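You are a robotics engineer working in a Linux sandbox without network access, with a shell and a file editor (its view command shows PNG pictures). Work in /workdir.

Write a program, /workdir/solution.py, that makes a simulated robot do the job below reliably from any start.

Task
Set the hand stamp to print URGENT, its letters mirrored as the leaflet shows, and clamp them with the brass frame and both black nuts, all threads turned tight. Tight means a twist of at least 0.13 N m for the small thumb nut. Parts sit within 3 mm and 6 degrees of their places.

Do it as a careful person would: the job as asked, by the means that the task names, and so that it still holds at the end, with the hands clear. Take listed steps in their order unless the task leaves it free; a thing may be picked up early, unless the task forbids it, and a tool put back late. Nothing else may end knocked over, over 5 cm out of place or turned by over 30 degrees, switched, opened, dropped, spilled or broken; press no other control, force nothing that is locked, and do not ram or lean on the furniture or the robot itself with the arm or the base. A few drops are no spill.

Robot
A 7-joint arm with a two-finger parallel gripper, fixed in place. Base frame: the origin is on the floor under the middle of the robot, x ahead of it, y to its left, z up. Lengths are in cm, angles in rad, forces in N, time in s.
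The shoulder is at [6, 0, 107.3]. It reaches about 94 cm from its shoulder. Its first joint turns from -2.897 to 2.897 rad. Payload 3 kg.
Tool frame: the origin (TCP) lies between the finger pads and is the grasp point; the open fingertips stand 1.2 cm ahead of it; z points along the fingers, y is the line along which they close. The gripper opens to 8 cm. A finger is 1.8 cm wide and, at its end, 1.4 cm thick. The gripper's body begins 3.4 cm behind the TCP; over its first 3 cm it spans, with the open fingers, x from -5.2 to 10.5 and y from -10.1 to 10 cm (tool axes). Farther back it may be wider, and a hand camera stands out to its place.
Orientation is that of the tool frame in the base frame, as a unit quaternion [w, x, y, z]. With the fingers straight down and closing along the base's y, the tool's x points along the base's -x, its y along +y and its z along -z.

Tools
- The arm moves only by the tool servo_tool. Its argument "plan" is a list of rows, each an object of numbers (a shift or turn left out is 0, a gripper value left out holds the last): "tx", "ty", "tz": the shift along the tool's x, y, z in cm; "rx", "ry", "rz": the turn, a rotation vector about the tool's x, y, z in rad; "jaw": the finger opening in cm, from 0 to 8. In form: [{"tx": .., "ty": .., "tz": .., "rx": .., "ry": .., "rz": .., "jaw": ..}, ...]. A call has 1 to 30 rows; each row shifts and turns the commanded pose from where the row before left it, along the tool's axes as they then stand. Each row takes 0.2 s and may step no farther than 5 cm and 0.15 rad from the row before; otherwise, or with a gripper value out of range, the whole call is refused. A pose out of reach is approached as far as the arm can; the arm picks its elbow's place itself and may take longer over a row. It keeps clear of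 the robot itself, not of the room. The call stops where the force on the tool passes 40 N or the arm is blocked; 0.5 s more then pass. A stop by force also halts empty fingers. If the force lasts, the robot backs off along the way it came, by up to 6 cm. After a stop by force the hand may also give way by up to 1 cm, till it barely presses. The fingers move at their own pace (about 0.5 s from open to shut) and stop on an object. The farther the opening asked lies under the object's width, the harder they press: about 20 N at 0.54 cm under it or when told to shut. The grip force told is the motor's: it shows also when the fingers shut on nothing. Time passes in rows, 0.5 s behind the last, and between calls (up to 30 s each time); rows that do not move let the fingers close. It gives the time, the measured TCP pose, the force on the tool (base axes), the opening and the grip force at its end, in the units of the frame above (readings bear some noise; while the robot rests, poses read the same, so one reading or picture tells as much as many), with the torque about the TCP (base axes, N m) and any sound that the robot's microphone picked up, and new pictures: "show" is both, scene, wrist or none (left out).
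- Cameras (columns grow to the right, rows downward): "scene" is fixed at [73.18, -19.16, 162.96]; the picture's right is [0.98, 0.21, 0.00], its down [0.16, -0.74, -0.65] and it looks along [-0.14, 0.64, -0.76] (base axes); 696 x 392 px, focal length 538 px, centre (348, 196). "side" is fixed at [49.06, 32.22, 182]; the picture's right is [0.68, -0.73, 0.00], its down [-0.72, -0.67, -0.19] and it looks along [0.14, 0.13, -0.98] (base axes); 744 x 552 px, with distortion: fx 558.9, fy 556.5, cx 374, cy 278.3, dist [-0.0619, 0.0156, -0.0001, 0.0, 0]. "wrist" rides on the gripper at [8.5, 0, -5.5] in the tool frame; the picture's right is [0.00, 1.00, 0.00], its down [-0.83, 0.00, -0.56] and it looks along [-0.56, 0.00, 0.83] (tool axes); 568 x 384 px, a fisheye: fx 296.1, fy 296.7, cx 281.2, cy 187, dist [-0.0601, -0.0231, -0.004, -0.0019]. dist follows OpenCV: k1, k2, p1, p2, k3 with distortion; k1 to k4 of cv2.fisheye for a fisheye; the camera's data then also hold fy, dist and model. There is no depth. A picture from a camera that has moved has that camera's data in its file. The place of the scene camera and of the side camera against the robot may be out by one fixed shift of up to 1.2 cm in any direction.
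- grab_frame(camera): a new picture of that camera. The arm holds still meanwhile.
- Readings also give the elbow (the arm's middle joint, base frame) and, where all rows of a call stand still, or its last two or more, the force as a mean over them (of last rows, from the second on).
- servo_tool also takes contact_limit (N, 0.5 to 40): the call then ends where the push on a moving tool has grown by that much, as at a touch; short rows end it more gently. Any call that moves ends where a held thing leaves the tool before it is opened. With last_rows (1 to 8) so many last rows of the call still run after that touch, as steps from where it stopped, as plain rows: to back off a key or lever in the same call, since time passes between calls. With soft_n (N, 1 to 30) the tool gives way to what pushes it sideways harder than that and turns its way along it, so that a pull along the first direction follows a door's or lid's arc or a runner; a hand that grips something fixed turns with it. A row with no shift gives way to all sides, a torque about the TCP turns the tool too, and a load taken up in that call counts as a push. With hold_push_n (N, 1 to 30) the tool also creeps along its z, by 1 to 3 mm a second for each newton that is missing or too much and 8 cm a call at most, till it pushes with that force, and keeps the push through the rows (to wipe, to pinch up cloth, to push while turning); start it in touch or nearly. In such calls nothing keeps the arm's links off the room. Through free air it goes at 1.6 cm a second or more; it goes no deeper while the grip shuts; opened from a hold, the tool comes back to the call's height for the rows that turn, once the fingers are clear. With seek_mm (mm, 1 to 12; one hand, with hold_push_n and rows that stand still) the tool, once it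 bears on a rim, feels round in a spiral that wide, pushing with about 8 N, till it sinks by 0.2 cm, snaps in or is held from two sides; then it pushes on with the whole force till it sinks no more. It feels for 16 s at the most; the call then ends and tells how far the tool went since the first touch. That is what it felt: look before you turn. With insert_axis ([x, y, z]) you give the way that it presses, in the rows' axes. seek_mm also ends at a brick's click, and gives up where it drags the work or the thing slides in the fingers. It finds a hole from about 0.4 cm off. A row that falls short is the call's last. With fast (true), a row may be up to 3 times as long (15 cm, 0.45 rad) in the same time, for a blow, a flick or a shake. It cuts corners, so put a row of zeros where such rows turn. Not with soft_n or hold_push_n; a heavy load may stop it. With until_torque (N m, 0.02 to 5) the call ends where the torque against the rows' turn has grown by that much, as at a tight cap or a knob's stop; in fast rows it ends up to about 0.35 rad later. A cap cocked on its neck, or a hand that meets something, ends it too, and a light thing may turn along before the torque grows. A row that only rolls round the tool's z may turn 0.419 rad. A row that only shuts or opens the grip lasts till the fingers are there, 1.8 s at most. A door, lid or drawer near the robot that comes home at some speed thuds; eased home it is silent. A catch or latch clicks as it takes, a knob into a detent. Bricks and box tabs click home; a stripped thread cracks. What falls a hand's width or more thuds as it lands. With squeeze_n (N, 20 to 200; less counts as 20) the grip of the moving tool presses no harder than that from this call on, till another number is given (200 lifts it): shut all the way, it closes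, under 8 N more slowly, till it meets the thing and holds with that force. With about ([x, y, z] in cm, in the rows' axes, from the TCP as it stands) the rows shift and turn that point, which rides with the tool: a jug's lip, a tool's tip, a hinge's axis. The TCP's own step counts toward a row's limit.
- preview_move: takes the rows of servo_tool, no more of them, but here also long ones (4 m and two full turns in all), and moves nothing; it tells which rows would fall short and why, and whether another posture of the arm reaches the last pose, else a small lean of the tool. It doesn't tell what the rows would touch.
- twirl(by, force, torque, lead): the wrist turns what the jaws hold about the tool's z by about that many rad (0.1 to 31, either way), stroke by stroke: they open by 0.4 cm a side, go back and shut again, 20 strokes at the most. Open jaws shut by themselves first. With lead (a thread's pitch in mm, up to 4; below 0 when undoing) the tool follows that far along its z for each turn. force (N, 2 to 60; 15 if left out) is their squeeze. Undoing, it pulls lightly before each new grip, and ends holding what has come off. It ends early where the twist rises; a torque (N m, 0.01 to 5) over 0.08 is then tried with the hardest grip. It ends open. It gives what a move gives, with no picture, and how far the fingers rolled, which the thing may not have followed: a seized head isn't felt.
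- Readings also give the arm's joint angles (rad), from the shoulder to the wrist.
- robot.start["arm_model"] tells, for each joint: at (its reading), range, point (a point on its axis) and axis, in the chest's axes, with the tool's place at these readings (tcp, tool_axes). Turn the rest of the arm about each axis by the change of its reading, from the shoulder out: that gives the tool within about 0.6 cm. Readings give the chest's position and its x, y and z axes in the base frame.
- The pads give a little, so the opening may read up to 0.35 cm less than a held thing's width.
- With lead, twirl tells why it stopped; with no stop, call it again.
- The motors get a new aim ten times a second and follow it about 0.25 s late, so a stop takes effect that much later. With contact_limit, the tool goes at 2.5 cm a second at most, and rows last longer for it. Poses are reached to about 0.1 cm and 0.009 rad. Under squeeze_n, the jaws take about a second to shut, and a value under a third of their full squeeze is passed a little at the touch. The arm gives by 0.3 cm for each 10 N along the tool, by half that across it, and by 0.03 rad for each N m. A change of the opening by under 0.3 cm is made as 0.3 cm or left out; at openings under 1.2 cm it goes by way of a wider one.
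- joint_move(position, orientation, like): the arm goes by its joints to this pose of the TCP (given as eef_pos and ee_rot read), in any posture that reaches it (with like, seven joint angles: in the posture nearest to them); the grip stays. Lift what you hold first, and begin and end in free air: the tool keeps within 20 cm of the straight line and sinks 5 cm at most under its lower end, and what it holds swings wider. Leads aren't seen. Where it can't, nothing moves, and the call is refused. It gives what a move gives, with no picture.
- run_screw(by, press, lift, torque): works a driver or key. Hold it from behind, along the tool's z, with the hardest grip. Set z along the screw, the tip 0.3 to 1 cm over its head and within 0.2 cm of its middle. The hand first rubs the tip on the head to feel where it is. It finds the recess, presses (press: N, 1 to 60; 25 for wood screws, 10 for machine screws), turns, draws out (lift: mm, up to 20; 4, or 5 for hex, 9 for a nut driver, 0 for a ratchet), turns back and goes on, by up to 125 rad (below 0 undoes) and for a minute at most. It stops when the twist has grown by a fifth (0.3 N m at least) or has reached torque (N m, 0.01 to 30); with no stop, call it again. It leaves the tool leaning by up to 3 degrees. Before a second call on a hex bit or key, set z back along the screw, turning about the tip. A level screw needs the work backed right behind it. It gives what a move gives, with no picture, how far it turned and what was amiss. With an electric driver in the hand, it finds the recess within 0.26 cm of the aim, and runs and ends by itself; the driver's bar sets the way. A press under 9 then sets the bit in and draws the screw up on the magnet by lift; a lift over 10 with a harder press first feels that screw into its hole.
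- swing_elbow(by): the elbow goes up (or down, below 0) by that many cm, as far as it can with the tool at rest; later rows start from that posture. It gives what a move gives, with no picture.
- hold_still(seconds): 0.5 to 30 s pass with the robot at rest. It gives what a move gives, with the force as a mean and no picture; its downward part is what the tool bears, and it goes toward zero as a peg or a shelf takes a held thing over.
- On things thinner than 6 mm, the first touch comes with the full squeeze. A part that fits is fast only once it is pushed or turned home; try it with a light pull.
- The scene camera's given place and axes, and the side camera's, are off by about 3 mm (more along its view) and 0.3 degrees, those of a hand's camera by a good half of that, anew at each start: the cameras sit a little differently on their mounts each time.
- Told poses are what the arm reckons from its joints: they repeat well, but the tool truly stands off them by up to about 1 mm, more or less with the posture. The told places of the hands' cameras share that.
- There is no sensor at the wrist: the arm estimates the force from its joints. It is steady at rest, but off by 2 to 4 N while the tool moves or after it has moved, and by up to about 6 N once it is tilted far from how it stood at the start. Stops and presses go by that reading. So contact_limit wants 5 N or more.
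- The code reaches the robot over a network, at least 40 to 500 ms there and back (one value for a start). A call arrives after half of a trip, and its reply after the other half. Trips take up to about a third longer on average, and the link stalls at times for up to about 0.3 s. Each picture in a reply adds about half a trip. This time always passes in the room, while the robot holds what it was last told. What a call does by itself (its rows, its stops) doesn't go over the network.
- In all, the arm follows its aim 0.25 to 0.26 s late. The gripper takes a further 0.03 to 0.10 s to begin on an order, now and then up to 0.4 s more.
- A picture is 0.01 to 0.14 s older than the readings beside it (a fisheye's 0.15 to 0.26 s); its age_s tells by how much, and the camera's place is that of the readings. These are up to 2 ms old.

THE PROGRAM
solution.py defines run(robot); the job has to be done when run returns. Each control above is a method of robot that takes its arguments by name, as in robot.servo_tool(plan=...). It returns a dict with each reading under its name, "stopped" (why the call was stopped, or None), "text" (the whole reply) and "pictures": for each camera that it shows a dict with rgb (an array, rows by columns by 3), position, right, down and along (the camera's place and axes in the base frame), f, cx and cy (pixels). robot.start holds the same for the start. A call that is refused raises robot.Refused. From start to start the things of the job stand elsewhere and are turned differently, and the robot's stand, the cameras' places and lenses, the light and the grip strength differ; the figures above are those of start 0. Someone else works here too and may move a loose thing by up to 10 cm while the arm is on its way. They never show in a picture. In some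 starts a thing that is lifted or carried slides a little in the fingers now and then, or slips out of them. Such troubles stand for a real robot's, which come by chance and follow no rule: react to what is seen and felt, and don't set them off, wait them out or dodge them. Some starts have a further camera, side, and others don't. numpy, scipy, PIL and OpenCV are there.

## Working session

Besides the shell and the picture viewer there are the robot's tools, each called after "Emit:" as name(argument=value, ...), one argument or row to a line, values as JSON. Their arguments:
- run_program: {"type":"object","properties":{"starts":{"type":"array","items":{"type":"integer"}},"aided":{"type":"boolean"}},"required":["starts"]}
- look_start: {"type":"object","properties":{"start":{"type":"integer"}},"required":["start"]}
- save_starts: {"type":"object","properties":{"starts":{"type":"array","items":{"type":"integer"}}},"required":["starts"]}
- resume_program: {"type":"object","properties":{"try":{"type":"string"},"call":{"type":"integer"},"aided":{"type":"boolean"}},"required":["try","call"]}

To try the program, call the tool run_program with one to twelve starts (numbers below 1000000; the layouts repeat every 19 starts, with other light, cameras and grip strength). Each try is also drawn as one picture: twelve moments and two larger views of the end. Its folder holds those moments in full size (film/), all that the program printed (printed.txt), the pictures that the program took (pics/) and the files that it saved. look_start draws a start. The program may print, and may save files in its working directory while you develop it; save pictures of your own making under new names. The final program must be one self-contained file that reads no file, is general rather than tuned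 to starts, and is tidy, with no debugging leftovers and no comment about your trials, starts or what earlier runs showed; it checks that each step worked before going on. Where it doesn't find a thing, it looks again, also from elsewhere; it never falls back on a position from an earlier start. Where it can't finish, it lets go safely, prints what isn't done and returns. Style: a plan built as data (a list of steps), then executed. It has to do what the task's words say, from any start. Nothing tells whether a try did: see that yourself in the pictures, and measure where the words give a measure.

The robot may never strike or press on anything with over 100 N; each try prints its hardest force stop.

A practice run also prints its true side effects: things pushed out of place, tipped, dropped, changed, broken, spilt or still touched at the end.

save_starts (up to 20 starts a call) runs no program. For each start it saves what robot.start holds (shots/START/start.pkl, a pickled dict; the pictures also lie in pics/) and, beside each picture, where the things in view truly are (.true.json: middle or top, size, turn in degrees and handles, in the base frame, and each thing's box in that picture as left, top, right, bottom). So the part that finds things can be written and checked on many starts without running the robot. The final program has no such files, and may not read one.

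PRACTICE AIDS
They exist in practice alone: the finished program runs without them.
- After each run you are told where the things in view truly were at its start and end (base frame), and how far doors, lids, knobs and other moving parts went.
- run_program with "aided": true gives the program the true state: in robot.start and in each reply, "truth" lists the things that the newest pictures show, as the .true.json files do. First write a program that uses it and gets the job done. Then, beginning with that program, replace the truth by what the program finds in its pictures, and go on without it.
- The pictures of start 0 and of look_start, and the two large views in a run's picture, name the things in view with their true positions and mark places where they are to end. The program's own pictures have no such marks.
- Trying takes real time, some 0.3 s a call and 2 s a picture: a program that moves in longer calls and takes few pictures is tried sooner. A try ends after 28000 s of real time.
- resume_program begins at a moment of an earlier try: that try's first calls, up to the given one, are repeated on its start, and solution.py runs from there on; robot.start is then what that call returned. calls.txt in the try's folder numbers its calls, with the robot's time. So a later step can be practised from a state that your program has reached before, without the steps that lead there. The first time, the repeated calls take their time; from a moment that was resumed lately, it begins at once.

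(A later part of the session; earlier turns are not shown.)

```bash
cd /workdir && cat src/50_bench.py src/90_run.py src/dbg.py tail.py b.sh
```

```text
# ---------------------------------------------------------------- the bench

CELL = 0.4
HAND_SKIN = np.vstack([box.skin(3) for box in HAND + STALK])
STAND_SKIN = np.vstack([box.skin(0.5) for box in STAND])


def leaflet_box(foot, width=LEAFLET_WIDTH):
    """The leaflet with the room behind it, from the middle of its foot."""
    return Box((-width / 2, width / 2), (0, 10), (-5, LEAFLET_HEIGHT), foot @ pose(turn=(-LEAFLET_LEAN, 0, 0)))


class Bench:
    """What the pictures have shown of the table and the things on it."""

    def __init__(self, holder):
        self.holder = holder
        self.parts = []
        self.map_frame = holder @ at(0, -6, -HOLDER_HEIGHT)
        self.cells = grid(self.map_frame, 46, 32, CELL)
        self.wood, self.paper = np.zeros((2, *self.cells.shape[:2]))
        self.leaflet = leaflet_box(holder @ at(0, 4, -HOLDER_HEIGHT), 70)
        self.clutter = np.zeros((0, 3))
        self.leads = {}         # where a part of a kind was glimpsed or last held
        self.heading = 0.0      # of the part that was last set down

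    def local(self, T):
        return inv(self.holder) @ T

    def on_table(self, x, y):
        return self.holder @ at(x, y, -HOLDER_HEIGHT)

    def boxes(self, parts):
        return [box for part in parts for box in part.kind.boxes(part.pose)]

    def loose(self, kind):
        return [part for part in self.parts if not part.fitted and kind in (part.kind, part.kind.upright)]

    def fitted(self):
        return [part for part in self.parts if part.fitted]

    def forget(self, part):
        self.parts = [other for other in self.parts if other is not part]

    def past_stand(self, view):
        return view.behind([box.moved(self.holder) for box in STAND] + self.boxes(self.fitted()))

    def chart(self, view):
        """Adds what a view shows of bare wood, clutter and the leaflet."""
        view = self.past_stand(view)
        seen = view.sees(self.cells) & (np.linalg.norm(self.cells - view.place, axis=-1) < 2.2 * (view.place[2] - TABLE))
        x, y, _ = np.moveaxis(put(inv(self.holder), self.cells), 2, 0)
        front = seen & (np.abs(x) < 24) & (np.abs(y + 14) < 14)
        if front.sum() < 500:
            return
        wood, red = (ndimage.uniform_filter(view.sample(tone, view.project(self.cells)), 2) for tone in ('wood', 'red'))
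        wood, red = wood - np.median(wood[front]), red - np.median(red[front])
        self.wood += seen & (np.abs(wood) < 14) & (np.abs(red) < 9)
        self.paper += seen & (wood < -22)
        unknown = ndimage.binary_opening(self.wood == 0, np.ones((6, 6))) & (np.abs(x) > 15) & (y > -29) & (y < 4)
        self.clutter = self.cells[::2, ::2][unknown[::2, ::2]] + (0, 0, 6.5)
        self.place_leaflet((np.abs(x) < 22) & (y > 2))

    def place_leaflet(self, allowed):
        """Looks for the line where the leaflet's paper meets the wood."""
        evidence = (self.paper - self.wood) / np.maximum(self.paper + self.wood, 1)
        best = 0.35
        for yaw in np.arange(-30, 31, 1.5) * DEG:
            x, y, _ = np.moveaxis(grid(at(yaw=-yaw), 24, 14, CELL), 2, 0)
            strip = (np.abs(x) < LEAFLET_WIDTH / 2 + 2) & (np.abs(y) < 1.6)
            paper = strip & (np.abs(x) < LEAFLET_WIDTH / 2) & (y > 0)
            score = allowed * cv2.filter2D(evidence, -1, (2.0 * paper - strip) / strip.sum(), borderType=cv2.BORDER_CONSTANT)
            if score.max() > best:
                best = score.max()
                self.leaflet = leaflet_box(at(*self.cells.reshape(-1, 3)[score.argmax()], yaw_of(self.map_frame) + yaw))

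    def scan(self, view, with_frame=True):
        """Notes the loose parts that a view shows on the table."""
        view = self.past_stand(view).behind([self.leaflet])
        for kind, T in [*find_letters(view), *find_nuts(view), *(find_frame(view) if with_frame else ())]:
            distance = np.linalg.norm(view.place - T[:3, 3])
            known = [part for part in self.loose(kind) if kind is not NUT or apart(part.pose, T) < 1.5]
            if not is_whole(view, kind, T):
                self.leads[kind] = T[:3, 3]
            elif not known:
                self.parts.append(Part(kind, T, seen_from=distance))
                if kind is FRAME and T[2, 3] > TABLE + 0.6 * REST_HEIGHT and not self.loose(FRAME_REST):
                    self.parts.append(Part(FRAME_REST, level(T, TABLE)))
            elif distance < known[0].seen_from or apart(known[0].pose, T) > 0.8:
                known[0].kind, known[0].pose, known[0].seen_from = kind, T, distance

    def scan_holder(self, view, kind):
        """Notes a part of a kind that lies astray on the holder."""
        for floor in self.holder[2, 3] + np.array([0, 1.4]):
            found = (find_frame(view, floor) if kind is FRAME else
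                     find_nuts(view, floor, (1, 1, 1, 0, 0, 0)) if kind is NUT else find_letters(view, floor, FREE))
            for other, T in found:
                over_holder = (np.abs(self.local(T)[:3, 3]) < (10, 2.6, 2.5)).all()
                if other is kind and over_holder and is_whole(view, kind, T) and all(apart(T, part.pose) > 1 for part in self.parts if part.kind is kind):
                    if kind is NUT:
                        T = level(T, min(self.holder[2, 3] + np.array(NUT_LEVELS), key=lambda z: abs(z - T[2, 3])))
                    self.parts.append(Part(kind, T))
                    return

    def past_all(self, view, skip=()):
        """A view without the places that the known things cover."""
        boxes = self.boxes(part for part in self.parts if part not in skip and part.kind is not FRAME_REST)
        return self.past_stand(view).behind([self.leaflet] + [box.grown(0.15) for box in boxes])

    def strangers(self, view, kind):
        """Points of the table where an unknown thing lies that looks somewhat like a fallen part of a kind."""
        view, points = self.past_all(view), self.cells + (0, 0, 1.1)
        near = np.linalg.norm(points - view.place, axis=-1) < 1.7 * (view.place[2] - TABLE)
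        near &= ndimage.binary_closing(self.wood > 0, np.ones((10, 10)))
        like = np.zeros(near.shape)
        like[near] = likeness(view, kind, points[near])
        blobs = [blob for blob in patches(ndimage.uniform_filter(like, 3) > 0.6, 3) if len(blob) < 90]
        matches = [match_fallen(view, fallen_kinds(kind), self.cells[blob[:, 1], blob[:, 0]].mean(0), STENCIL_YAWS[::3])
                   for blob in sorted(blobs, key=len, reverse=True)[:12]]
        return [T[:3, 3] for score, _, T in sorted(matches, key=lambda match: -match[0]) if score > 0.5]

    def scan_fallen(self, view, kind, point):
        """Notes a part of a kind that has fallen over at a point; a nut's top is taken to face as it was set down."""
        yaws = self.heading + STENCIL_YAWS[:30] - np.pi / 2 if kind is NUT else STENCIL_YAWS
        score, lying, T = match_fallen(self.past_all(view), fallen_kinds(kind), point, yaws)
        if score > (0.85 if kind is NUT else 0.68):
            self.parts.append(Part(lying, T, seen_from=np.inf))

    def obstacles(self, skip=()):
        return np.vstack([put(self.holder, STAND_SKIN)]
                         + [put(part.pose, part.kind.skin) for part in self.parts if part not in skip])

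    def clearance(self, T, gap, points, cargo=()):
        """How far the hand at a pose, with what it carries, stays from the points, the leaflet and the table."""
        skin = put(T, HAND_SKIN)
        least = min(self.leaflet.distance(skin).min() - 0.7, skin[:, 2].min() - TABLE - 0.3)
        points = (points - T[:3, 3]) @ T[:3, :3]
        for box in HAND + STALK + fingers(gap) + list(cargo):
            near = points[(np.abs(points - box.T[:3, 3]) < np.abs(box.T[:3, :3]) @ box.half + 1.5).all(1)]
            least = min(least, box.distance(near).min(initial=1.5))
        return least

    def allows(self, T, gap, skip=(), margin=0.25):
        return within_reach(T) and self.clearance(T, gap, self.obstacles(skip)) > margin

    def overhang(self, T):
        """A price for the hand's reaching over clutter of unknown height."""
        points = put(inv(T), self.clutter)
        return min(3.0, 0.15 * sum((box.distance(points) < 0.7).sum() for box in HAND + STALK))

    def is_free(self, kind, T):
        """Whether a part at this pose would stand on bare wood, with room round it."""
        x, y, _ = put(inv(self.map_frame) @ T, kind.skin[::7]).T
        bare = ndimage.distance_transform_edt(self.wood > 0) * CELL
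        room = ndimage.map_coordinates(bare, [y / CELL + len(bare) // 2, x / CELL + bare.shape[1] // 2], order=0)
        others = self.obstacles()
        return room.min() > 1.5 and min(box.distance(others).min() for box in kind.boxes(T)) > 2.5

    def ways(self, A, B, gap, cargo):
        """Clear ways from one tool pose to another, the lowest first."""
        points = np.vstack([self.obstacles(), self.clutter])

        def forward(T, depth):
            """The pose drawn in front of the holder."""
            return self.holder @ at(y=min(0, -depth - self.local(T)[1, 3])) @ self.local(T)

        def clear(P, Q):
            upright = np.allclose(P[:2], Q[:2], atol=1e-6) and np.allclose(P[:3, :3], Q[:3, :3], atol=1e-6)
            return upright or all(stretch(T) < 71 and self.clearance(T, gap, points, cargo) > 0.3
                                  for T in between(P, Q, 1.5, 0.15))

        for height, depth in itertools.product((6, 8, 11, 15, 20, 26), (-20, 9, 17, 25)):
            ends = [raised(T, max(0, TABLE + height - T[2, 3])) for T in (A, B)]
            inner = [forward(T, depth) for T in ends]
            if cargo and depth > 0:
                inner[1:] = [raised(inner[1], TABLE + height - inner[1][2, 3]), inner[1]]
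            elif cargo and abs(ends[1][2, 3] - ends[0][2, 3]) > 3:
                continue
            way = [A]
            for T in (ends[0], *inner, ends[1], B):
                if not np.allclose(T, way[-1], atol=0.02):
                    way.append(T)
            if all(clear(P, Q) for P, Q in zip(way, way[1:])):
                yield way[1:] or [B]


PLAN = [
    ('calibrate the hand camera', Job.calibrate),
    ('find the stamp', Job.find_stamp),
    ('find the parts', Job.find_parts),
    *[(f'set the letter {letter}', Job.set_letter, letter) for letter in WORD],
    ('lay on the brass frame', Job.set_frame),
    ('set on the right nut', Job.set_nut, 1),
    ('tighten the right nut', Job.tighten_nut, 1),
    ('set on the left nut', Job.set_nut, -1),
    ('tighten the left nut', Job.tighten_nut, -1),
    ('make sure that both nuts are tight', Job.check_tight),
    ('inspect the stamp', Job.inspect),
]
ATTEMPTS = 5


def attempt(job, name, action, *arguments):
    """Runs an action once; tells whether it went well."""
    try:
        action(job, *arguments)
        return True
    except (Trouble, job.robot.Refused) as trouble:
        print(f'{name}: {trouble}')
        return False


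def carry_out(job, name, action, *arguments):
    for _ in range(ATTEMPTS):
        if attempt(job, name, action, *arguments):
            return True
        if not any(attempt(job, 'let go', Job.let_go) for _ in range(3)):
            break
    return False


def run(robot):
    job = Job(robot)
    left = list(PLAN)
    while left and carry_out(job, *left[0]):
        left.pop(0)
    attempt(job, 'withdraw', Job.withdraw)
    if left:
        print('Not done: ' + ', '.join(step[0] for step in left))
    else:
        print('The stamp is set to URGENT and clamped.')


import pickle as _pk, inspect as _in, time as _tm, traceback as _tb
_LOG = []; _EV = []; _TAG = ['']
_note = Arm.note
def _n(self, reply):
    _LOG.append((_TAG[0], dict(reply)))
    if reply.get('stopped'): _ev('stop', reply['stopped'][:70], reply['eef_pos'], reply['ft_force'], reply['ft_torque'][2])
    return _note(self, reply)
Arm.note = _n
def _six(T): return np.r_[T[:3,3],turn_of(T)/DEG].round(2).tolist()
def _ev(*a): _EV.append((len(_LOG)-1, _LOG[-1][1]['time_s'], _TAG[0], *a))
_fit = fit
def fit(outlines, guess, views, *a, **k):
    T, s = _fit(outlines, guess, views, *a, **k); who = _in.stack(0)[1].function
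    if who == 'seen': who = 'inspect'
    if who == '<listcomp>': who = _in.stack(0)[2].function
    if who not in ('find_letters','find_nuts','find_frame','find_holder'): _ev(who, _six(inv(guess) @ T), round(float(s), 2), T)
    return T, s
def _wrap(name, info):
    f = getattr(Job, name)
    def g(self, *a, **k):
        _ev(name, *info(self, *a)); return f(self, *a, **k)
    setattr(Job, name, g)
def _g(grip): s = split(grip.tool); return f'grip x{s[0]:.1f} yaw{wrap(s[3])/DEG:.0f} lean{s[5]/DEG:.0f} skew{(np.array(grip.skew)/DEG).round().tolist() if any(grip.skew) else 0}'
_wrap('take', lambda s, p, g, P: (p.kind.name, _g(g), _six(s.bench.local(P))))
_wrap('shift', lambda s, p, g: (p.kind.name,))
_wrap('set_down', lambda s, P: (_six(s.bench.local(P)),))
_wrap('release', lambda s, *a: (_six(s.bench.local(s.arm.pose @ s.held)), s.arm.reply['ft_force']))
_wrap('search', lambda s, k, p: (k.name, put(inv(s.bench.holder), p).round(1).tolist()))
_mf = match_fallen
def match_fallen(*a):
    r = _mf(*a)
    if r[0] > 0.4 or len(a[3]) != 20: _ev('match', round(r[0], 2), r[1].name, _six(r[2]))
    return r
_at = attempt
def attempt(job, name, action, *a):
    def act(job, *a):
        try: action(job, *a)
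        except (Trouble, job.robot.Refused) as t: _ev('TROUBLE', str(t)[:80]); raise
    return _at(job, name, act, *a)
_tw = Job.twist_borne
def _t(self, stroke):
    n = len(_LOG); r = _tw(self, stroke); _ev('twist', None if r is None else round(float(r), 2), [q['finger_gap'] for _, q in _LOG[n:-2]], _LOG[-3][1]['grasp_force']); return r
Job.twist_borne = _t
_co = carry_out
def carry_out(job, name, *a):
    b = job.bench
    if b: _ST.append((name, len(_LOG) - 1 + len(_PV), dict(mount=job.mount, aim=job.arm.aim, holder=b.holder, frame=b.map_frame, wood=b.wood.astype('u1'), paper=b.paper.astype('u1'), leaflet=(b.leaflet.T, b.leaflet.half), clutter=b.clutter.astype('f4'), parts=[(p.kind.name, p.pose, p.fitted, p.seen_from) for p in b.parts])))
    _TAG[0] = name; _JOB[:] = [job]; return _co(job, name, *a)
_JOB = []; _ST = []
def restore(job, s):
    job.mount = s['mount']; job.arm.aim = s['aim']; b = job.bench = Bench(s['frame'] @ at(0, 6, HOLDER_HEIGHT)); b.holder = s['holder']
    b.wood, b.paper, b.clutter = s['wood'] * 1.0, s['paper'] * 1.0, s['clutter'] * 1.0; b.leaflet.T, b.leaflet.half = s['leaflet']
    K = [NUT, FRAME, FRAME_REST, *KINDS.values()]; K += [f for k in K if k is not FRAME_REST for f in fallen_kinds(k)]
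    b.parts = [Part({k.name: k for k in K}[n], *r) for n, *r in s['parts']]
def dump():
    _pk.dump(_LOG, open('log.pkl', 'wb')); _pk.dump(_EV, open('ev.pkl', 'wb'))
    print('t', _LOG[-1][1]['time_s'], 'calls', len(_LOG), 'cpu', round(_tm.process_time()))
_PV = []
_re = Arm.reaches
def _r(self, *p):
    ok = _re(self, *p); _PV.append(ok)
    if not ok: _ev('preview no', _six(p[-1]))
    return ok
Arm.reaches = _r
_d = dump
def dump(): _pk.dump(_PV, open('pv.pkl', 'wb')); _pk.dump(_ST, open('st.pkl', 'wb')); _d()

_uw = Job.unwind
def _u(self):
    n = len(_LOG); _uw(self)
    if len(_LOG) > n: _ev('unwind', _LOG[n-1][1]['joint angles'], self.arm.reply['joint angles'])
Job.unwind = _u

_run = run
def run(robot):
    try: _run(robot)
    finally: dump()
cat src/[0-9]*.py src/dbg.py "$@" tail.py > solution.py; python3 -c "import solution"
```

```bash
cd /workdir && cat src/60_hand.py
```

```text
# ---------------------------------------------------------------- looking, taking and carrying

HOVER = 3.2
# Places to look at, in the holder's frame: first in front of it, then farther out.
NEAR_PLACES = ((-15, -6), (-14, -21), (14, -21), (15, -6))
FAR_PLACES = ((0, -13), (0, -25), (-28, -22), (-26, -8), (-20, 4), (0, 6), (20, 4), (26, -14))


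class Worker:
    """Finds parts on the bench, takes them and carries them."""

    def __init__(self, robot):
        self.robot = robot
        self.arm = Arm(robot)
        self.mount = None
        self.bench = None
        self.part = None        # what the hand holds,
        self.grip = None        # in which grip,
        self.held = None        # its pose in the tool frame,
        self.looked = None      # and the pose that its picture gave when it was taken
        self.spoilt = []        # tool poses at which taking a part went wrong

    def look(self):
        picture, T = self.arm.picture(), self.arm.pose
        return View(picture, T @ self.mount, [box.moved(T) for box in fingers(self.arm.gap) + HAND[:1]])

    def way_to(self, goal, jaw=None, then=()):
        """A clear way to a tool pose that the arm can follow, or None."""
        cargo = self.part.kind.boxes(self.held) if self.part else []
        ways = self.bench.ways(self.arm.aim, goal, max(self.arm.gap, jaw or 0), cargo)
        return next((way for way in itertools.islice(ways, 7) if self.arm.reaches(*way, *then)), None)

    def move(self, *poses, **options):
        """Moves through poses; anything that stops the arm is trouble."""
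        if not self.arm.move(*poses, **options):
            raise Trouble(self.arm.reply['stopped'] or 'a pose was out of reach')

    def travel(self, goal, jaw=None, then=()):
        way = self.way_to(goal, jaw, then)
        if way is None:
            raise Trouble('there is no clear way')
        self.move(*way, jaw=jaw, step=2.5 if self.part else 4)

    def look_at(self, point, distance=21, leans=(20, 0, 35), yaws=(90, 0, 180, 270, 45, 135, 225)):
        """A view of a point from the handiest pose that can be reached, or None."""
        poses = []
        for lean, yaw in itertools.product(leans, yaws):
            T = at(yaw=yaw_of(self.bench.holder) + yaw * DEG) @ pose(turn=(0, lean * DEG, 0)) @ DOWN
            T[:3, 3] = point - put(T @ MOUNT, distance * np.array([0, -0.25, 0.97]))
            poses.append((leans.index(lean) + 0.4 * abs(twist_of(T) - twist_of(self.arm.aim)), T))
        for _, T in sorted(poses, key=lambda entry: entry[0]):
            if stretch(T) > 33 and self.bench.allows(T, 8, margin=1) and (way := self.way_to(T, 8)):
                self.move(*way, jaw=8)
                return self.look()
        return None

    def survey(self, point, distance=21):
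        """Looks at a point and notes what lies on the table about it; returns the view, or None."""
        if view := self.look_at(point, distance):
            self.bench.chart(view)
            self.bench.scan(view)
        return view

    def search(self, kind, point):
        """Looks about a point for a part, be it upright, fallen over or astray on the holder."""
        bench, view = self.bench, self.survey(point, 26 if kind is FRAME else 21)
        if view and not bench.loose(kind):
            bench.scan_holder(view, kind)
        for spot in bench.strangers(view, kind)[:3] if view and kind is not FRAME else ():
            if not bench.loose(kind) and (close := self.look_at(spot, 15)):
                bench.scan(close, with_frame=False)
                if not bench.loose(kind):
                    bench.scan_fallen(close, kind, spot)

    def locate(self, kind):
        """A loose part of a kind, looked for all over the bench if none is known."""
        bench = self.bench
        places = [bench.on_table(*place)[:3, 3] for place in FAR_PLACES + NEAR_PLACES] + [bench.holder[:3, 3]]
        while not bench.loose(kind):
            if not places:
                raise Trouble(f'the {kind.name} is not to be seen')
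            if (lead := bench.leads.get(kind)) is not None:
                self.search(kind, lead)
                places.sort(key=lambda point: np.linalg.norm((point - lead)[:2]))
                del bench.leads[kind]
            if not bench.loose(kind):
                self.search(kind, places.pop(0))
        return min(bench.loose(kind), key=lambda part: apart(part.pose, self.arm.pose))

    def lose(self, part):
        """Notes that a part is no longer known to lie anywhere; returns the point below the hand as a lead."""
        x, y, _ = self.bench.local(self.arm.pose)[:3, 3]
        lead = np.r_[self.arm.pose[:2, 3], TABLE + HOLDER_HEIGHT * (abs(x) < 11 and abs(y) < 3.5)]
        self.bench.leads[part.kind.upright or part.kind] = lead
        self.bench.forget(part)
        self.part = None
        return lead

    def tool_for(self, P, grip):
        """The tool pose for a grip on a part at P, with the fingertips kept off the table."""
        T = grip.turned(P) @ grip.tool
        tips = put(T, [(x, y, TIP) for x, y in rectangle(0.9, grip.width / 2 + 1.4)])
        return raised(T, max(0, TABLE + 0.1 - tips[:, 2].min()))

    def holds_for(self, kind, P, grips, skip=()):
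        """The grips that the hand has room for on a part at P, each with the pose to take the part in."""
        for grip in sorted(grips, key=lambda grip: grip.cost):
            for turn in kind.turns:
                T = self.tool_for(P @ at(yaw=turn), grip)
                if within_reach(raised(T, HOVER)) and self.bench.allows(T, grip.opening, skip):
                    yield grip, P @ at(yaw=turn), T

    def best_holds(self, part, grips, home=None):
        def cost(hold):
            grip, _, T = hold
            turning = abs(twist_of(T) - twist_of(self.arm.aim if home is None else home @ grip.tool))
            failures = sum(apart(T, S) < 0.6 and np.linalg.norm(turn_of(inv(S) @ T)) < 0.15 for S in self.spoilt)
            return grip.cost + self.bench.overhang(T) + 0.15 * turning + 2 * failures

        return sorted(self.holds_for(part.kind, part.pose, grips, [part]), key=cost)

    def approach(self, grip, T):
        """Goes to hover over a grip, if the arm can get there and down to it."""
        way = self.way_to(raised(T, HOVER), grip.opening, then=[T])
        if way:
            self.move(*way, jaw=grip.opening)
        return bool(way)

    def take(self, part, grip, P):
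        """From the hover, looks again and grips the part; false if it no longer lies there."""
        kind, view, seen = part.kind, self.look(), P
        self.bench.scan(view, with_frame=False)
        if kind.outlines:
            seen, share = fit(kind.outlines, P, [self.bench.past_stand(view)], kind.spread, (10, 6, 3, 2, 2))
            if share < kind.least_share or apart(seen, P) > 0.8:
                if apart(part.pose, P) < 0.8:
                    self.lose(part)
                return False
        if part.kind is not kind:
            return False
        part.pose = seen
        T = self.tool_for(seen, grip)
        if not self.bench.allows(T, grip.opening, [part], margin=0.1):
            return False
        self.lose(part)
        self.spoilt.append(T)
        self.move(T, contact_limit=12)
        self.arm.jaws(0)
        if not -0.5 < self.arm.gap - grip.width < (1.5 if any(grip.skew) or kind.upright else 0.3):
            raise Trouble(f'the grip on the {kind.name} closed to {self.arm.gap} cm')
        self.part, self.grip = part, grip
        self.held = inv(self.arm.pose) @ grip.turned(seen)
        self.held[1, 3] = inv(grip.tool)[1, 3]
        self.looked = self.fit_held(self.look(), self.held) if not any(grip.skew) else None
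        self.move(raised(self.arm.aim, 2), step=0.7)
        self.spoilt.pop()
        return True

    def fit_held(self, view, guess):
        """The held part's pose in the tool frame as a picture shows it, or None."""
        kind = self.part.kind
        along = (0.05, 0.03, 0.3, 0.005, 0.04, 0.005)
        spread = along if abs(guess[1, 1]) > 0.7 else np.array(along)[[1, 0, 2, 4, 3, 5]]
        T, share = fit(kind.outlines, self.arm.pose @ guess, [view], spread, (14, 8, 4, 2, 2))
        return inv(self.arm.pose) @ T if share > 0.8 * kind.least_share else None

    def check_held(self, view):
        """Takes up how the part has slid in the fingers since it was taken."""
        if self.arm.gap < self.grip.width - 0.6:
            raise Trouble(f'the {self.part.kind.name} left the hand')
        now = self.fit_held(view, self.held if self.looked is None else self.looked)
        if now is not None and self.part.kind is FRAME:
            self.held = self.looked = now
        elif now is not None and self.looked is not None:
            self.held, self.looked = now @ inv(self.looked) @ self.held, now

    def place(self, P, **options):
        """Brings the held part closely to a pose."""
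        return self.arm.settle(P @ inv(self.held), **options)

    def lower(self, by, step=0.12):
        """Lowers the hand gently, until it touches at the latest."""
        return self.arm.move(raised(self.arm.aim, -by), step=step, contact_limit=8)

    def release(self, lift=2.6):
        """Opens the fingers a little and lifts the hand off; returns the part."""
        part, self.part = self.part, None
        part.pose = self.arm.pose @ self.held
        self.arm.jaws(self.arm.gap + 0.9)
        self.move(raised(self.arm.aim, lift), step=0.9)
        return part

    def free_poses(self, kind, near):
        """Poses at which a part can be set on the table, the nearest to a point first."""
        places = [self.bench.on_table(x, y) for x in range(-18, 19, 3) for y in range(-25, -10, 2)]
        middle = self.bench.on_table(0, -16)
        for place in sorted(places, key=lambda T: np.linalg.norm(T[:3, 3] - near) + 0.5 * apart(T, middle)):
            for yaw in np.arange(0, 360, 30) * DEG:
                if self.bench.is_free(kind, place @ at(yaw=yaw)):
                    yield place @ at(yaw=yaw)

    def set_down(self, P):
        """Sets the held part on the table at a pose; returns the part."""
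        self.travel(raised(P, HOVER) @ inv(self.held))
        self.check_held(self.look())
        self.move(raised(P, 0.7) @ inv(self.held))
        self.lower(0.65)
        part = self.release()
        part.pose, self.bench.heading = P, yaw_of(P)
        self.bench.parts.append(part)
        return part

    def put_away(self, tipped=0.0):
        """Sets the held part down at the nearest free place, tipped back by an angle; returns the part."""
        kind, turn = self.part.kind, pose(turn=(0, -tipped, 0))
        turn = raised(turn, -put(turn, kind.skin)[:, 2].min())
        places = (P @ turn for P in self.free_poses(kind, self.arm.pose[:3, 3]))
        places = (P for P in places if self.is_easy(P @ inv(self.held))
                  and self.bench.allows(P @ inv(self.held), self.grip.opening) and not self.bench.overhang(P @ inv(self.held)))
        for P in sorted(itertools.islice(places, 12), key=lambda P: abs(twist_of(P @ inv(self.held)) - twist_of(self.arm.aim))):
            if self.way_to(raised(P, HOVER) @ inv(self.held), then=[P @ inv(self.held)]):
                return self.set_down(P)
        raise Trouble(f'there is no free place for the {kind.name}')

    def stand_up(self):
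        """Tips the fallen part in the hand so far that it drops onto its foot when it is let go."""
        self.lose(self.put_away(TIPPING))

    def shift(self, part, grips):
        """Moves a part to a free place where one of the grips can take it."""
        kind, skip = part.kind, [part]
        self.bench.forget(part)
        places = (P for P in self.free_poses(kind, part.pose[:3, 3])
                  if any(self.bench.overhang(T) == 0 and self.is_easy(T) for _, _, T in self.holds_for(kind, P, grips)))
        places = list(itertools.islice(places, 16))
        self.bench.parts.append(part)
        for grip, P, T in self.best_holds(part, kind.rough_grips):
            fitting = [Q for Q in places if self.is_easy(Q @ grip.tool) and self.bench.allows(Q @ grip.tool, grip.opening, skip)]
            if fitting and self.approach(grip, T):
                if self.take(part, grip, P):
                    self.set_down(min(fitting, key=lambda Q: abs(twist_of(Q @ grip.tool) - twist_of(T))))
                return
        raise Trouble(f'the hand has no room at the {kind.name}')

    def is_easy(self, T):
        """Whether a tool pose is well inside the arm's reach, turned either way."""
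        return 36 < stretch(T) < 68 and all(within_reach(at(*T[:3, 3], yaw) @ at(*-T[:3, 3]) @ T) for yaw in (-0.3, 0.3))

    def fetch(self, kind, home):
        """Takes a part in a grip with which it can be fitted at its home."""
        grips = [grip for grip in kind.grips
                 if all(self.bench.allows(raised(home, z) @ grip.tool, grip.opening, self.bench.fitted(), 0.1)
                        for z in (0.3 if grip.across else 1.0, HOVER))]
        if not grips:
            raise Trouble(f'the place of the {kind.name} is out of reach')
        for _ in range(8):
            part = self.locate(kind)
            wanted = part.tipping_grips or grips
            holds = self.best_holds(part, wanted, home if wanted is grips else None)
            hold = next((hold for hold in holds[:8] if self.approach(hold[0], hold[2])), None)
            if hold is None:
                self.shift(part, wanted)
            elif self.take(part, *hold[:2]):
                if wanted is grips:
                    return
                self.stand_up()
        raise Trouble(f'the {kind.name} could not be taken')

    def unwind(self):
        """Brings back the first posture, high over the table, if the wrist has swung over and cramps the reach."""
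        joints, start = self.arm.reply['joint angles'], self.robot.start
        if abs(joints[4]) < 1.6 or joints[5] > 0.2:
            return
        point = raised(self.bench.on_table(0, -22), 22)[:3, 3]
        outward = np.cross([0, 0, -1], at(yaw=bearing(point))[:3, 0])
        goals = (pose(point, outward * lean * DEG) @ pose(turn=turn_of(self.arm.aim)) for lean in (0, 15, 30))
        if way := next(filter(None, map(self.way_to, goals)), None):
            self.arm.move(*way)
        if self.arm.pose[2, 3] > TABLE + 18:
            reply = self.robot.joint_move(position=point.tolist(), orientation=start['ee_rot'], like=start['joint angles'])
            self.arm.note(reply)
            self.arm.aim = self.arm.pose

    def let_go(self):
        """After trouble: empties the hand without dropping anything and lifts it clear."""
        if self.part:
            self.arm.jaws(0)
        elif self.arm.reply['grasp_force'] > 5:
            self.arm.jaws(self.arm.gap + 0.6)
        lead = self.lose(self.part) if self.part and self.arm.gap < 1 else None
        self.arm.move(raised(self.arm.aim, np.clip(TABLE + 18 - self.arm.aim[2, 3], 0, HOVER)), step=0.8)
        self.unwind()
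        if self.part:
            self.put_away()
        elif lead is not None:
            self.survey(lead)
```

```bash
cd /workdir && cat src/70_job.py
```

```text
# ---------------------------------------------------------------- the job

NUT_OPEN, NUT_SHUT = 2.6, 1.75
NUDGES = [(0, 0)] + [put(at(yaw=2.4 * k), (0, 0.065 * np.sqrt(k + 3), 0))[:2] for k in range(22)]     # a spiral
THREAD_TURNS = 6.3
TIGHT = 0.13


class Job(Worker):
    """The steps of setting the stamp."""

    def calibrate(self):
        """Finds how the hand camera sits."""
        self.mount = find_mount(self.robot.start['pictures']['wrist'])
        for yaw in (0.0, 0.4, -0.8, 1.2):
            if self.mount is not None:
                return
            self.move(self.arm.aim @ at(yaw=yaw), jaw=8)
            self.mount = find_mount(self.arm.picture())
        if self.mount is None:
            self.mount = MOUNT

    def find_stamp(self):
        """Looks for the holder from high above, beginning where the scene camera points."""
        camera = self.robot.start['pictures']['scene']
        place, along = np.array(camera['position']), np.array(camera['along'])
        ahead = bearing(place + along * (TABLE - place[2]) / along[2])
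        for turn, reach in ((0, 62), (-20, 62), (20, 62), (40, 55), (-40, 55), (0, 70), (0, 48)):
            self.move(at(*SHOULDER[:2], TABLE + 30, ahead + turn * DEG) @ at(reach) @ DOWN)
            overview = self.look()
            if (holder := find_holder(overview)) is None:
                continue
            self.bench = Bench(holder)
            self.bench.chart(overview)
            view = self.look_at(put(holder, (0, -2, 0)), 20, leans=(0, 20), yaws=(90, 0, 180, 270))
            if view and self.refit_holder(view, (1, 1, 0, 0, 0, 0.1), (10, 5, 3, 2)):
                self.bench.chart(view)
                self.bench.scan(view)
                return
        raise Trouble('the holder is not to be seen')

    def find_parts(self):
        for place in NEAR_PLACES:
            self.survey(self.bench.on_table(*place)[:3, 3])

    def refit_holder(self, view, spread=(0.2, 0.2, 0, 0, 0, 0.01), reaches=(6, 3, 2, 2)):
        """Follows the holder, which has some play in its stand; tells whether it was seen."""
        carried = self.part.kind.boxes(self.arm.pose @ self.held) if self.part else []
        T, share = fit([HOLDER_FACE], self.bench.holder, [view.behind(self.bench.boxes(self.bench.parts) + carried)], spread, reaches)
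        if share > 0.5:
            for part in self.bench.fitted():
                part.pose = T @ self.bench.local(part.pose)
            self.bench.holder = T
        return share > 0.5

    def follow_holder(self, view):
        if not self.refit_holder(view) and not self.refit_holder(view, (1, 1, 0, 0, 0, 0.1), (10, 5, 3, 2)):
            raise Trouble('the holder is not at its place')

    def on_holder(self, P):
        return self.bench.holder @ P

    def find_placed(self, kind, home, view, heights):
        """A list with the pose, in the holder's frame, of a part that was let go at its home; empty if it isn't seen."""
        view = view.behind(self.bench.boxes(self.bench.parts) if kind is not NUT else [])
        spread = (0.3, 0.15, 0.3, 0.03, 0.03, 0.03) if kind is not NUT else (0.1, 0.1, 0.3, 0, 0, 0)
        fits = [fit(kind.outlines, self.on_holder(raised(home, z)), [view], spread, (10, 5, 3, 2)) for z in heights]
        T, share = max(fits, key=lambda f: f[1])
        return [self.bench.local(T)] if share > kind.least_share else []

    def confirm(self, part, home, heights):
        """Checks that a part that was let go sits at its home; it is first looked for at these heights over it."""
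        def seated(P):
            miss = inv(home) @ P
            return abs(miss[2, 3]) < 0.29 and abs(miss[1, 3]) < 0.3 and tilt_of(miss) < 7 * DEG

        point = self.on_holder(home)[:3, 3]
        found = self.find_placed(part.kind, home, self.look(), heights)
        if not any(map(seated, found)) and (view := self.look_at(point, 15, leans=(0, -15, 20))):
            found += self.find_placed(part.kind, home, view, heights)
        if not found:
            self.bench.leads[part.kind] = point
            raise Trouble(f'the {part.kind.name} is not at its place')
        P = found[-1]
        part.fitted = seated(P)
        part.upside_down = part.kind is NUT and not part.fitted and abs(P[2, 3] - FRAME_THICKNESS) < 0.25
        part.pose = self.on_holder(level(P, FRAME_THICKNESS) if part.upside_down else P)
        self.bench.parts.append(part)
        if part.upside_down:
            raise Trouble('the nut slides down its stud, so it is upside down')
        if not part.fitted:
            raise Trouble(f'the {part.kind.name} has not dropped into place')

    def hover(self, P, home):
        """Carries the held part to a pose by the holder, from which it can go on to its home; returns a view."""
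        self.travel(self.on_holder(P) @ inv(self.held), then=[self.on_holder(raised(home, z)) @ inv(self.held) for z in (2.6, 1)])
        view = self.look()
        self.check_held(view)
        return view

    def sink(self, start, depth, enough, low_end=(0, 0, 0), step=0.12):
        """Lowers the held part from a pose on the holder; where it meets an edge, it is tried a little aside."""
        for x, y in NUDGES:
            self.place(self.on_holder(at(x, y) @ start), step=0.5)
            self.lower(depth, step)
            if put(self.bench.local(self.arm.pose @ self.held), low_end)[2] < put(start, low_end)[2] - enough:
                return
            self.move(raised(self.arm.aim, depth), step=0.5)
            self.check_held(self.look())
        raise Trouble(f'the {self.part.kind.name} does not go into its place')

    def set_letter(self, letter):
        """Closes up the row with the next block and sets that block in behind it."""
        home = home_of(letter)
        final = at(-0.05 if letter == WORD[-1] else -0.25) @ home
        above = at(z=CHANNEL_DEPTH + 0.3)
        self.fetch(KINDS[letter], self.on_holder(home))
        self.follow_holder(self.hover(home @ at(-0.6, 0, HOVER), home))
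        if letter != WORD[0]:
            self.move(self.on_holder(home @ above @ at(-0.6)) @ inv(self.held), contact_limit=10)
            self.arm.move(self.on_holder(home @ above @ at(0.06)) @ inv(self.held), step=0.12)
        depth = 1.05 if self.grip.across else 0.08
        self.sink(final @ above, depth, depth - 0.32)
        self.confirm(self.release(), final, (0, 0.8))

    def set_frame(self):
        """Lays the frame over the letters and studs."""
        self.fetch(FRAME, self.bench.holder)
        self.follow_holder(self.hover(at(0, -5, 2.6), np.eye(4)))
        self.move(self.on_holder(at(0, 0, 2.6)) @ inv(self.held), step=1.5)
        self.check_held(self.look())
        if self.grip.across:
            self.sink(at(z=1.9), 1.45, 0.95)
        else:
            # A finger reaches into the window, so that end stays up while the other goes over its stud.
            end = -np.sign(self.grip.tool[0, 3]) * CHANNEL_END
            tilted = at(end, 0, 1.75) @ pose(turn=(0, np.sign(end) * 5.5 * DEG, 0)) @ at(-end)
            self.sink(tilted, 0.85, 0.53, (end, 0, 0))
        self.confirm(self.release(3.2), np.eye(4), (0, 1.2))

    def follow_frame(self, view):
        """Follows the holder by the frame that covers it."""
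        carried = NUT.boxes(self.arm.pose @ self.held) if self.part else []
        view = view.behind(self.bench.boxes(part for part in self.bench.parts if part.kind is not FRAME) + carried)
        T, share = fit(FRAME.outlines, self.bench.holder, [view], (0.15, 0.15, 0, 0, 0, 0.008), (6, 3, 2, 2))
        if share > FRAME.least_share:
            self.bench.holder = T

    def set_nut(self, side):
        """Sets a nut on the tip of a stud."""
        home = at(side * STUD_X, 0, NUT_LEVELS[1])
        self.fetch(NUT, self.on_holder(home))
        self.follow_frame(self.hover(raised(home, 1.9), home))
        self.sink(raised(home, 0.55), 0.68, 0.36, step=0.08)
        self.confirm(self.release(2), home, (0, -0.45))

    def stroke_for(self, side):
        """The tool poses, a row apart, of the longest clockwise stroke round a stud that there is room for."""
        yaws = np.arange(300, -61, -5)
        for lean, tips, least, row in ((0, 0.25, 55, 22), (45, 0.35, 30, 8.5)):
            def tool(yaw):
                return self.on_holder(pinch((side * STUD_X, 0, FRAME_THICKNESS + tips + 0.75), 0.75, yaw, lean))

            def free(yaw):
                between_letters = lean == 0 and abs(yaw % 180 - 90) < 50
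                wound_up = abs(twist_of(tool(yaw)) - yaw_of(self.bench.holder) - yaw * DEG) > 1
                return (not between_letters and not wound_up and within_reach(raised(tool(yaw), 2))
                        and self.bench.allows(tool(yaw), NUT_OPEN, self.bench.fitted(), 0.1))

            longest = max((list(run) for ok, run in itertools.groupby(yaws, free) if ok), key=len, default=[0])
            span = min(longest[0] - longest[-1], 85)
            if span >= least:
                middle = (longest[0] + longest[-1]) / 2
                return [tool(yaw) for yaw in np.linspace(middle + span / 2, middle - span / 2, int(np.ceil(span / row)) + 1)]
        raise Trouble('the hand has no room to turn the nut')

    def turn(self, steps):
        if not self.arm.follow(steps):
            raise Trouble(self.arm.reply['stopped'] or 'a stroke was out of reach')

    def twist_borne(self, stroke):
        """The twist that the nut bears in the hardest grip, or None while it still follows the fingers.

        A nut that stands still spreads the pads as they climb over one of its corners. The twist
        is what the reading drops by when the fingers open there, with the arm at rest."""
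        steps = [T for A, B in zip(stroke, stroke[1:]) for T in between(A, B, turn=0.11)][-12:]
        self.turn([*steps[::-1], steps[0], 0])
        gaps = []
        while len(steps) > 1 and not (len(gaps) > 1 and np.ptp(gaps) > 0.045 and gaps[-1] > gaps[-2]):
            steps.pop(0)
            self.turn(steps[:1])
            gaps.append(self.arm.gap)
        twist = self.arm.reply['ft_torque'][2]
        self.arm.jaws(NUT_OPEN)
        twist -= self.arm.reply['ft_torque'][2]
        self.turn([0, *steps, steps[-1], NUT_OPEN])
        return twist if np.ptp(gaps) > 0.045 else None

    def nut_on(self, side):
        nuts = [part for part in self.bench.fitted() if part.kind is NUT]
        return next((nut for nut in nuts if side * self.bench.local(nut.pose)[0, 3] > 0), None)

    def tighten_nut(self, side):
        """Turns the nut down its stud, stroke by stroke, until it is tight."""
        if not self.nut_on(side):
            self.set_nut(side)
        nut = self.nut_on(side)
        stroke = self.stroke_for(side)
        # The open fingers pass the end letter only where they close across the holder.
        entry = int(np.argmax([abs(self.bench.local(T)[1, 1]) for T in stroke]))
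        self.travel(raised(stroke[entry], 2), jaw=NUT_OPEN + 0.3)
        before = self.bench.holder
        self.follow_frame(self.look())
        stroke = [self.bench.holder @ inv(before) @ T for T in stroke]
        self.move(stroke[entry], contact_limit=10)
        self.arm.follow([NUT_OPEN, *stroke[entry:]])
        cycle = [*stroke[::-1], stroke[0], NUT_SHUT, *stroke[1:], stroke[-1], NUT_OPEN]
        count = max(1, 30 // len(cycle))
        seat = at(side * STUD_X, 0, FRAME_THICKNESS)
        while len(nut.twists) < (3 if nut.twist > TIGHT else 6):
            if nut.turns > THREAD_TURNS + 4 and not nut.twists:
                nut.fitted, nut.turns = False, 0.0
                raise Trouble('the nut has not caught its thread')
            if nut.turns > 4 * THREAD_TURNS:
                raise Trouble('the nut could not be turned tight')
            self.turn(cycle * count)
            self.arm.take_up_drift()
            nut.turns += count * (twist_of(stroke[0]) - twist_of(stroke[-1])) / (2 * np.pi)
            if nut.turns > THREAD_TURNS and (twist := self.twist_borne(stroke)) is not None:
                nut.twists += (twist,)
        print(f'The nut stands still in the hardest grip and bears {nut.twist:.2f} N m.')
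        self.move(raised(self.arm.aim, 2), step=0.9)
        if any(P[2, 3] > FRAME_THICKNESS + 0.3 for P in self.find_placed(NUT, seat, self.look(), (0, 0.4))):
            nut.twists = nut.twists[:1]
            raise Trouble('the nut stands too high')
        nut.pose = self.on_holder(seat)

    def check_tight(self):
        """Gives more strokes to a nut that has not borne the twist asked for."""
        for side in (1, -1):
            nut = self.nut_on(side)
            if nut.twist < TIGHT:
                nut.twists = nut.twists[-1:]
                self.tighten_nut(side)
            if nut.twist < TIGHT:
                raise Trouble('a nut has borne too little twist')

    def inspect(self):
        """Checks from above that every part is still at its place."""
        def seen(kind, home):
            T, share = fit(kind.outlines, self.on_holder(home), [view], kind.spread)
            return share > kind.least_share and apart(level(self.bench.local(T), 0), level(home, 0)) < 0.5

        unseen = [(KINDS[letter], home_of(letter)) for letter in WORD] + [(FRAME, np.eye(4))]
        unseen += [(NUT, at(side * STUD_X, 0, FRAME_THICKNESS)) for side in (-1, 1)]
        for x in (0, STUD_X, -STUD_X):
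            if unseen and (view := self.look_at(self.on_holder(at(x))[:3, 3], 17)):
                unseen = [entry for entry in unseen if not seen(*entry)]
        if unseen:
            raise Trouble(f'the {unseen[0][0].name} is not seen at its place')

    def withdraw(self):
        """Leaves the hand open and well above the bench."""
        if self.part:
            self.arm.move(raised(self.arm.aim, TABLE - self.arm.aim[2, 3]), step=0.3, contact_limit=8)
            self.release()
        self.arm.move(raised(self.arm.aim, max(0, TABLE + 20 - self.arm.aim[2, 3])))
```

```bash
cd /workdir && sh b.sh && cat chk.py ev.py && python3 ev.py 039 71 | head -80
```

```text
from dev import *
run=int(sys.argv[1])
for s,L in logs(run).items():
    E=pickle.load(open(f'runs/{run:03d}_start{s}/ev.pkl','rb'))
    print(f'== {s} (L{s%19}) t={L[-1][1]["time_s"]:.0f} grip={max(r["grasp_force"] for _,r in L)}')
    for i,t,tag,*a in E:
        if a[0] in('TROUBLE','shift','stop'): print('   ',i,tag,*[str(x)[:70] for x in a[:2]])
    # jumps of things that the hand was not near
    last={}
    for i,(t,r) in enumerate(L):
        for th in r.get('truth',[]):
            if 'centre' not in th or 'nut' in th['name'] or not any(k in th['name'] for k in('letter','frame','holder','leaflet')): continue
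            c=np.array(th['centre']); n=th['name']
            if n in last and np.linalg.norm(c-last[n][1])>0.6:
                d=min(np.linalg.norm(np.array(q['eef_pos'])-last[n][1]) for _,q in L[last[n][0]:i+1])
                if d>2.2 and 'brass' not in n or d>9: print('    JUMP',n,last[n][0],i,last[n][1],c,round(d,1))
            last[n]=(i,c)
    for side in('right','left'):
        R=[r for t,r in L if t==f'tighten the {side} nut']
        if not R: continue
        T=tool(R[len(R)//2])
        ys=[(th['yaw'],th['centre'][2]) for q in R if q.get('pictures') for th in q.get('truth',[]) if 'nut' in th['name'] and 'centre' in th and np.linalg.norm(np.array(th['centre'][:2])-T[:2,3])<3]
        if ys: print('   ',side,'lean',round(180-tilt_of(T)/DEG),'past',(ys[0][0]-ys[-1][0])%360,'z',ys[-1][1],end=';')
    print(' refit shares',min([e[5] for e in E if e[3]=='refit_holder'],default=None),min([e[5] for e in E if e[3]=='follow_frame'],default=None))
import pickle,glob,sys
run=int(sys.argv[1]); st=sys.argv[2] if len(sys.argv)>2 else '*'; pat=sys.argv[3:]
for p in sorted(glob.glob(f'/workdir/runs/{run:03d}_start{st}/ev.pkl')):
    print('==',p.split('/')[-2]); last=None
    for i,t,tag,*a in pickle.load(open(p,'rb')):
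        if pat and not any(q in tag or q==a[0] for q in pat): continue
        if tag!=last: print('#',tag); last=tag
        print(i,round(t),*[str(x).replace(', ',' ') for x in a if not hasattr(x,'shape') or not x.shape])
== 039_start71
# lay on the brass frame
0 238 search frame [0.0 -13.0 -8.2]
2 242 search frame [10.0 -12.9 -6.6]
5 251 take frame grip x-7.3 yaw-90 lean34 skew0 [10.11 -12.85 -6.73 0.27 -0.41 -3.83]
6 252 take [-0.11 -0.06 -0.1 -0.11 0.18 0.23] 0.84
9 256 fit_held [0.0 -0.04 -0.03 -1.41 -0.08 0.05] 0.87
10 258 stop stopped in row 4: the held thing left the tool; the commanded pose is  [62.26 32.31 78.63] [-0.9 -0.5 -2.7] 0.01
10 258 TROUBLE stopped in row 4: the held thing left the tool; the commanded pose is now the me
14 266 unwind [0.26 0.726 0.08 1.805 -1.894 -0.178 -1.604] [0.44 0.152 0.087 2.182 -0.026 0.813 -1.81]
16 269 search frame [10.0 -12.9 -6.7]
19 277 take frame grip x7.3 yaw-90 lean26 skew0 [10.04 -12.87 -6.76 -0.29 -0.09 176.1]
20 278 take [0.0 0.15 0.1 -0.18 -0.25 0.05] 0.83
23 282 fit_held [-0.02 -0.03 -0.12 -0.47 0.1 -0.13] 0.83
24 284 stop stopped in row 4: the held thing left the tool; the commanded pose is  [62.28 32.27 78.85] [0.7 0.5 1.0] 0.14
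24 284 TROUBLE stopped in row 4: the held thing left the tool; the commanded pose is now the me
29 297 take frame grip x-7.3 yaw-90 lean34 skew0 [10.04 -13.05 -6.82 0.46 -0.77 -3.98]
30 298 take [-0.08 0.01 -0.01 -0.2 0.5 0.08] 0.83
33 302 fit_held [0.0 -0.03 -0.0 -1.35 0.1 -0.05] 0.87
36 308 fit_held [0.01 -0.01 -0.08 -0.66 -0.09 -0.01] 0.83
36 308 refit_holder [0.01 -0.01 0.0 0.0 0.0 0.12] 0.99
38 310 fit_held [0.0 -0.01 0.03 -0.54 -0.1 0.04] 0.82
41 315 release [0.03 0.01 1.44 -0.0 5.45 0.0] [-0.8 -0.5 -2.4]
44 319 find_placed [-0.12 0.04 -0.11 -0.13 -0.46 -0.13] 0.71
44 319 find_placed [-0.11 0.05 -1.24 -0.05 -0.15 -0.21] 0.68
# set on the right nut
45 326 take nut grip x0.0 yaw90 lean-0 skew0 [-6.39 -23.53 -8.2 0.0 0.0 0.17]
46 327 take [0.01 0.01 0.0 0.0 0.0 0.0] 0.86
49 331 fit_held [0.0 0.02 -0.03 -1.93 0.0 -0.0] 0.69
52 338 fit_held [0.0 0.02 -0.02 -0.68 -0.0 0.0] 0.75
52 338 follow_frame [0.01 -0.0 0.0 0.0 0.0 -0.07] 0.56
57 346 release [7.98 0.08 0.86 -0.02 0.1 -0.26] [1.1 1.4 1.9]
60 349 find_placed [-0.05 0.13 -0.05 0.0 0.0 -0.0] 0.81
60 349 find_placed [-0.05 0.15 0.37 0.0 0.0 -0.0] 0.83
# tighten the right nut
62 354 follow_frame [-0.16 0.06 0.0 0.0 0.0 -0.48] 0.81
86 483 twist 0.2 [2.07 2.05 2.05 2.09 2.12] 24.9
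94 502 twist 0.2 [2.07 2.05 2.05 2.07 2.12] 24.9
103 522 twist 0.25 [2.09 2.07 2.05 2.07 2.09 2.12] 24.6
105 525 find_placed [0.05 0.17 -0.15 0.0 0.0 0.0] 0.78
105 525 find_placed [0.07 0.15 -0.52 0.0 0.0 0.0] 0.81
```

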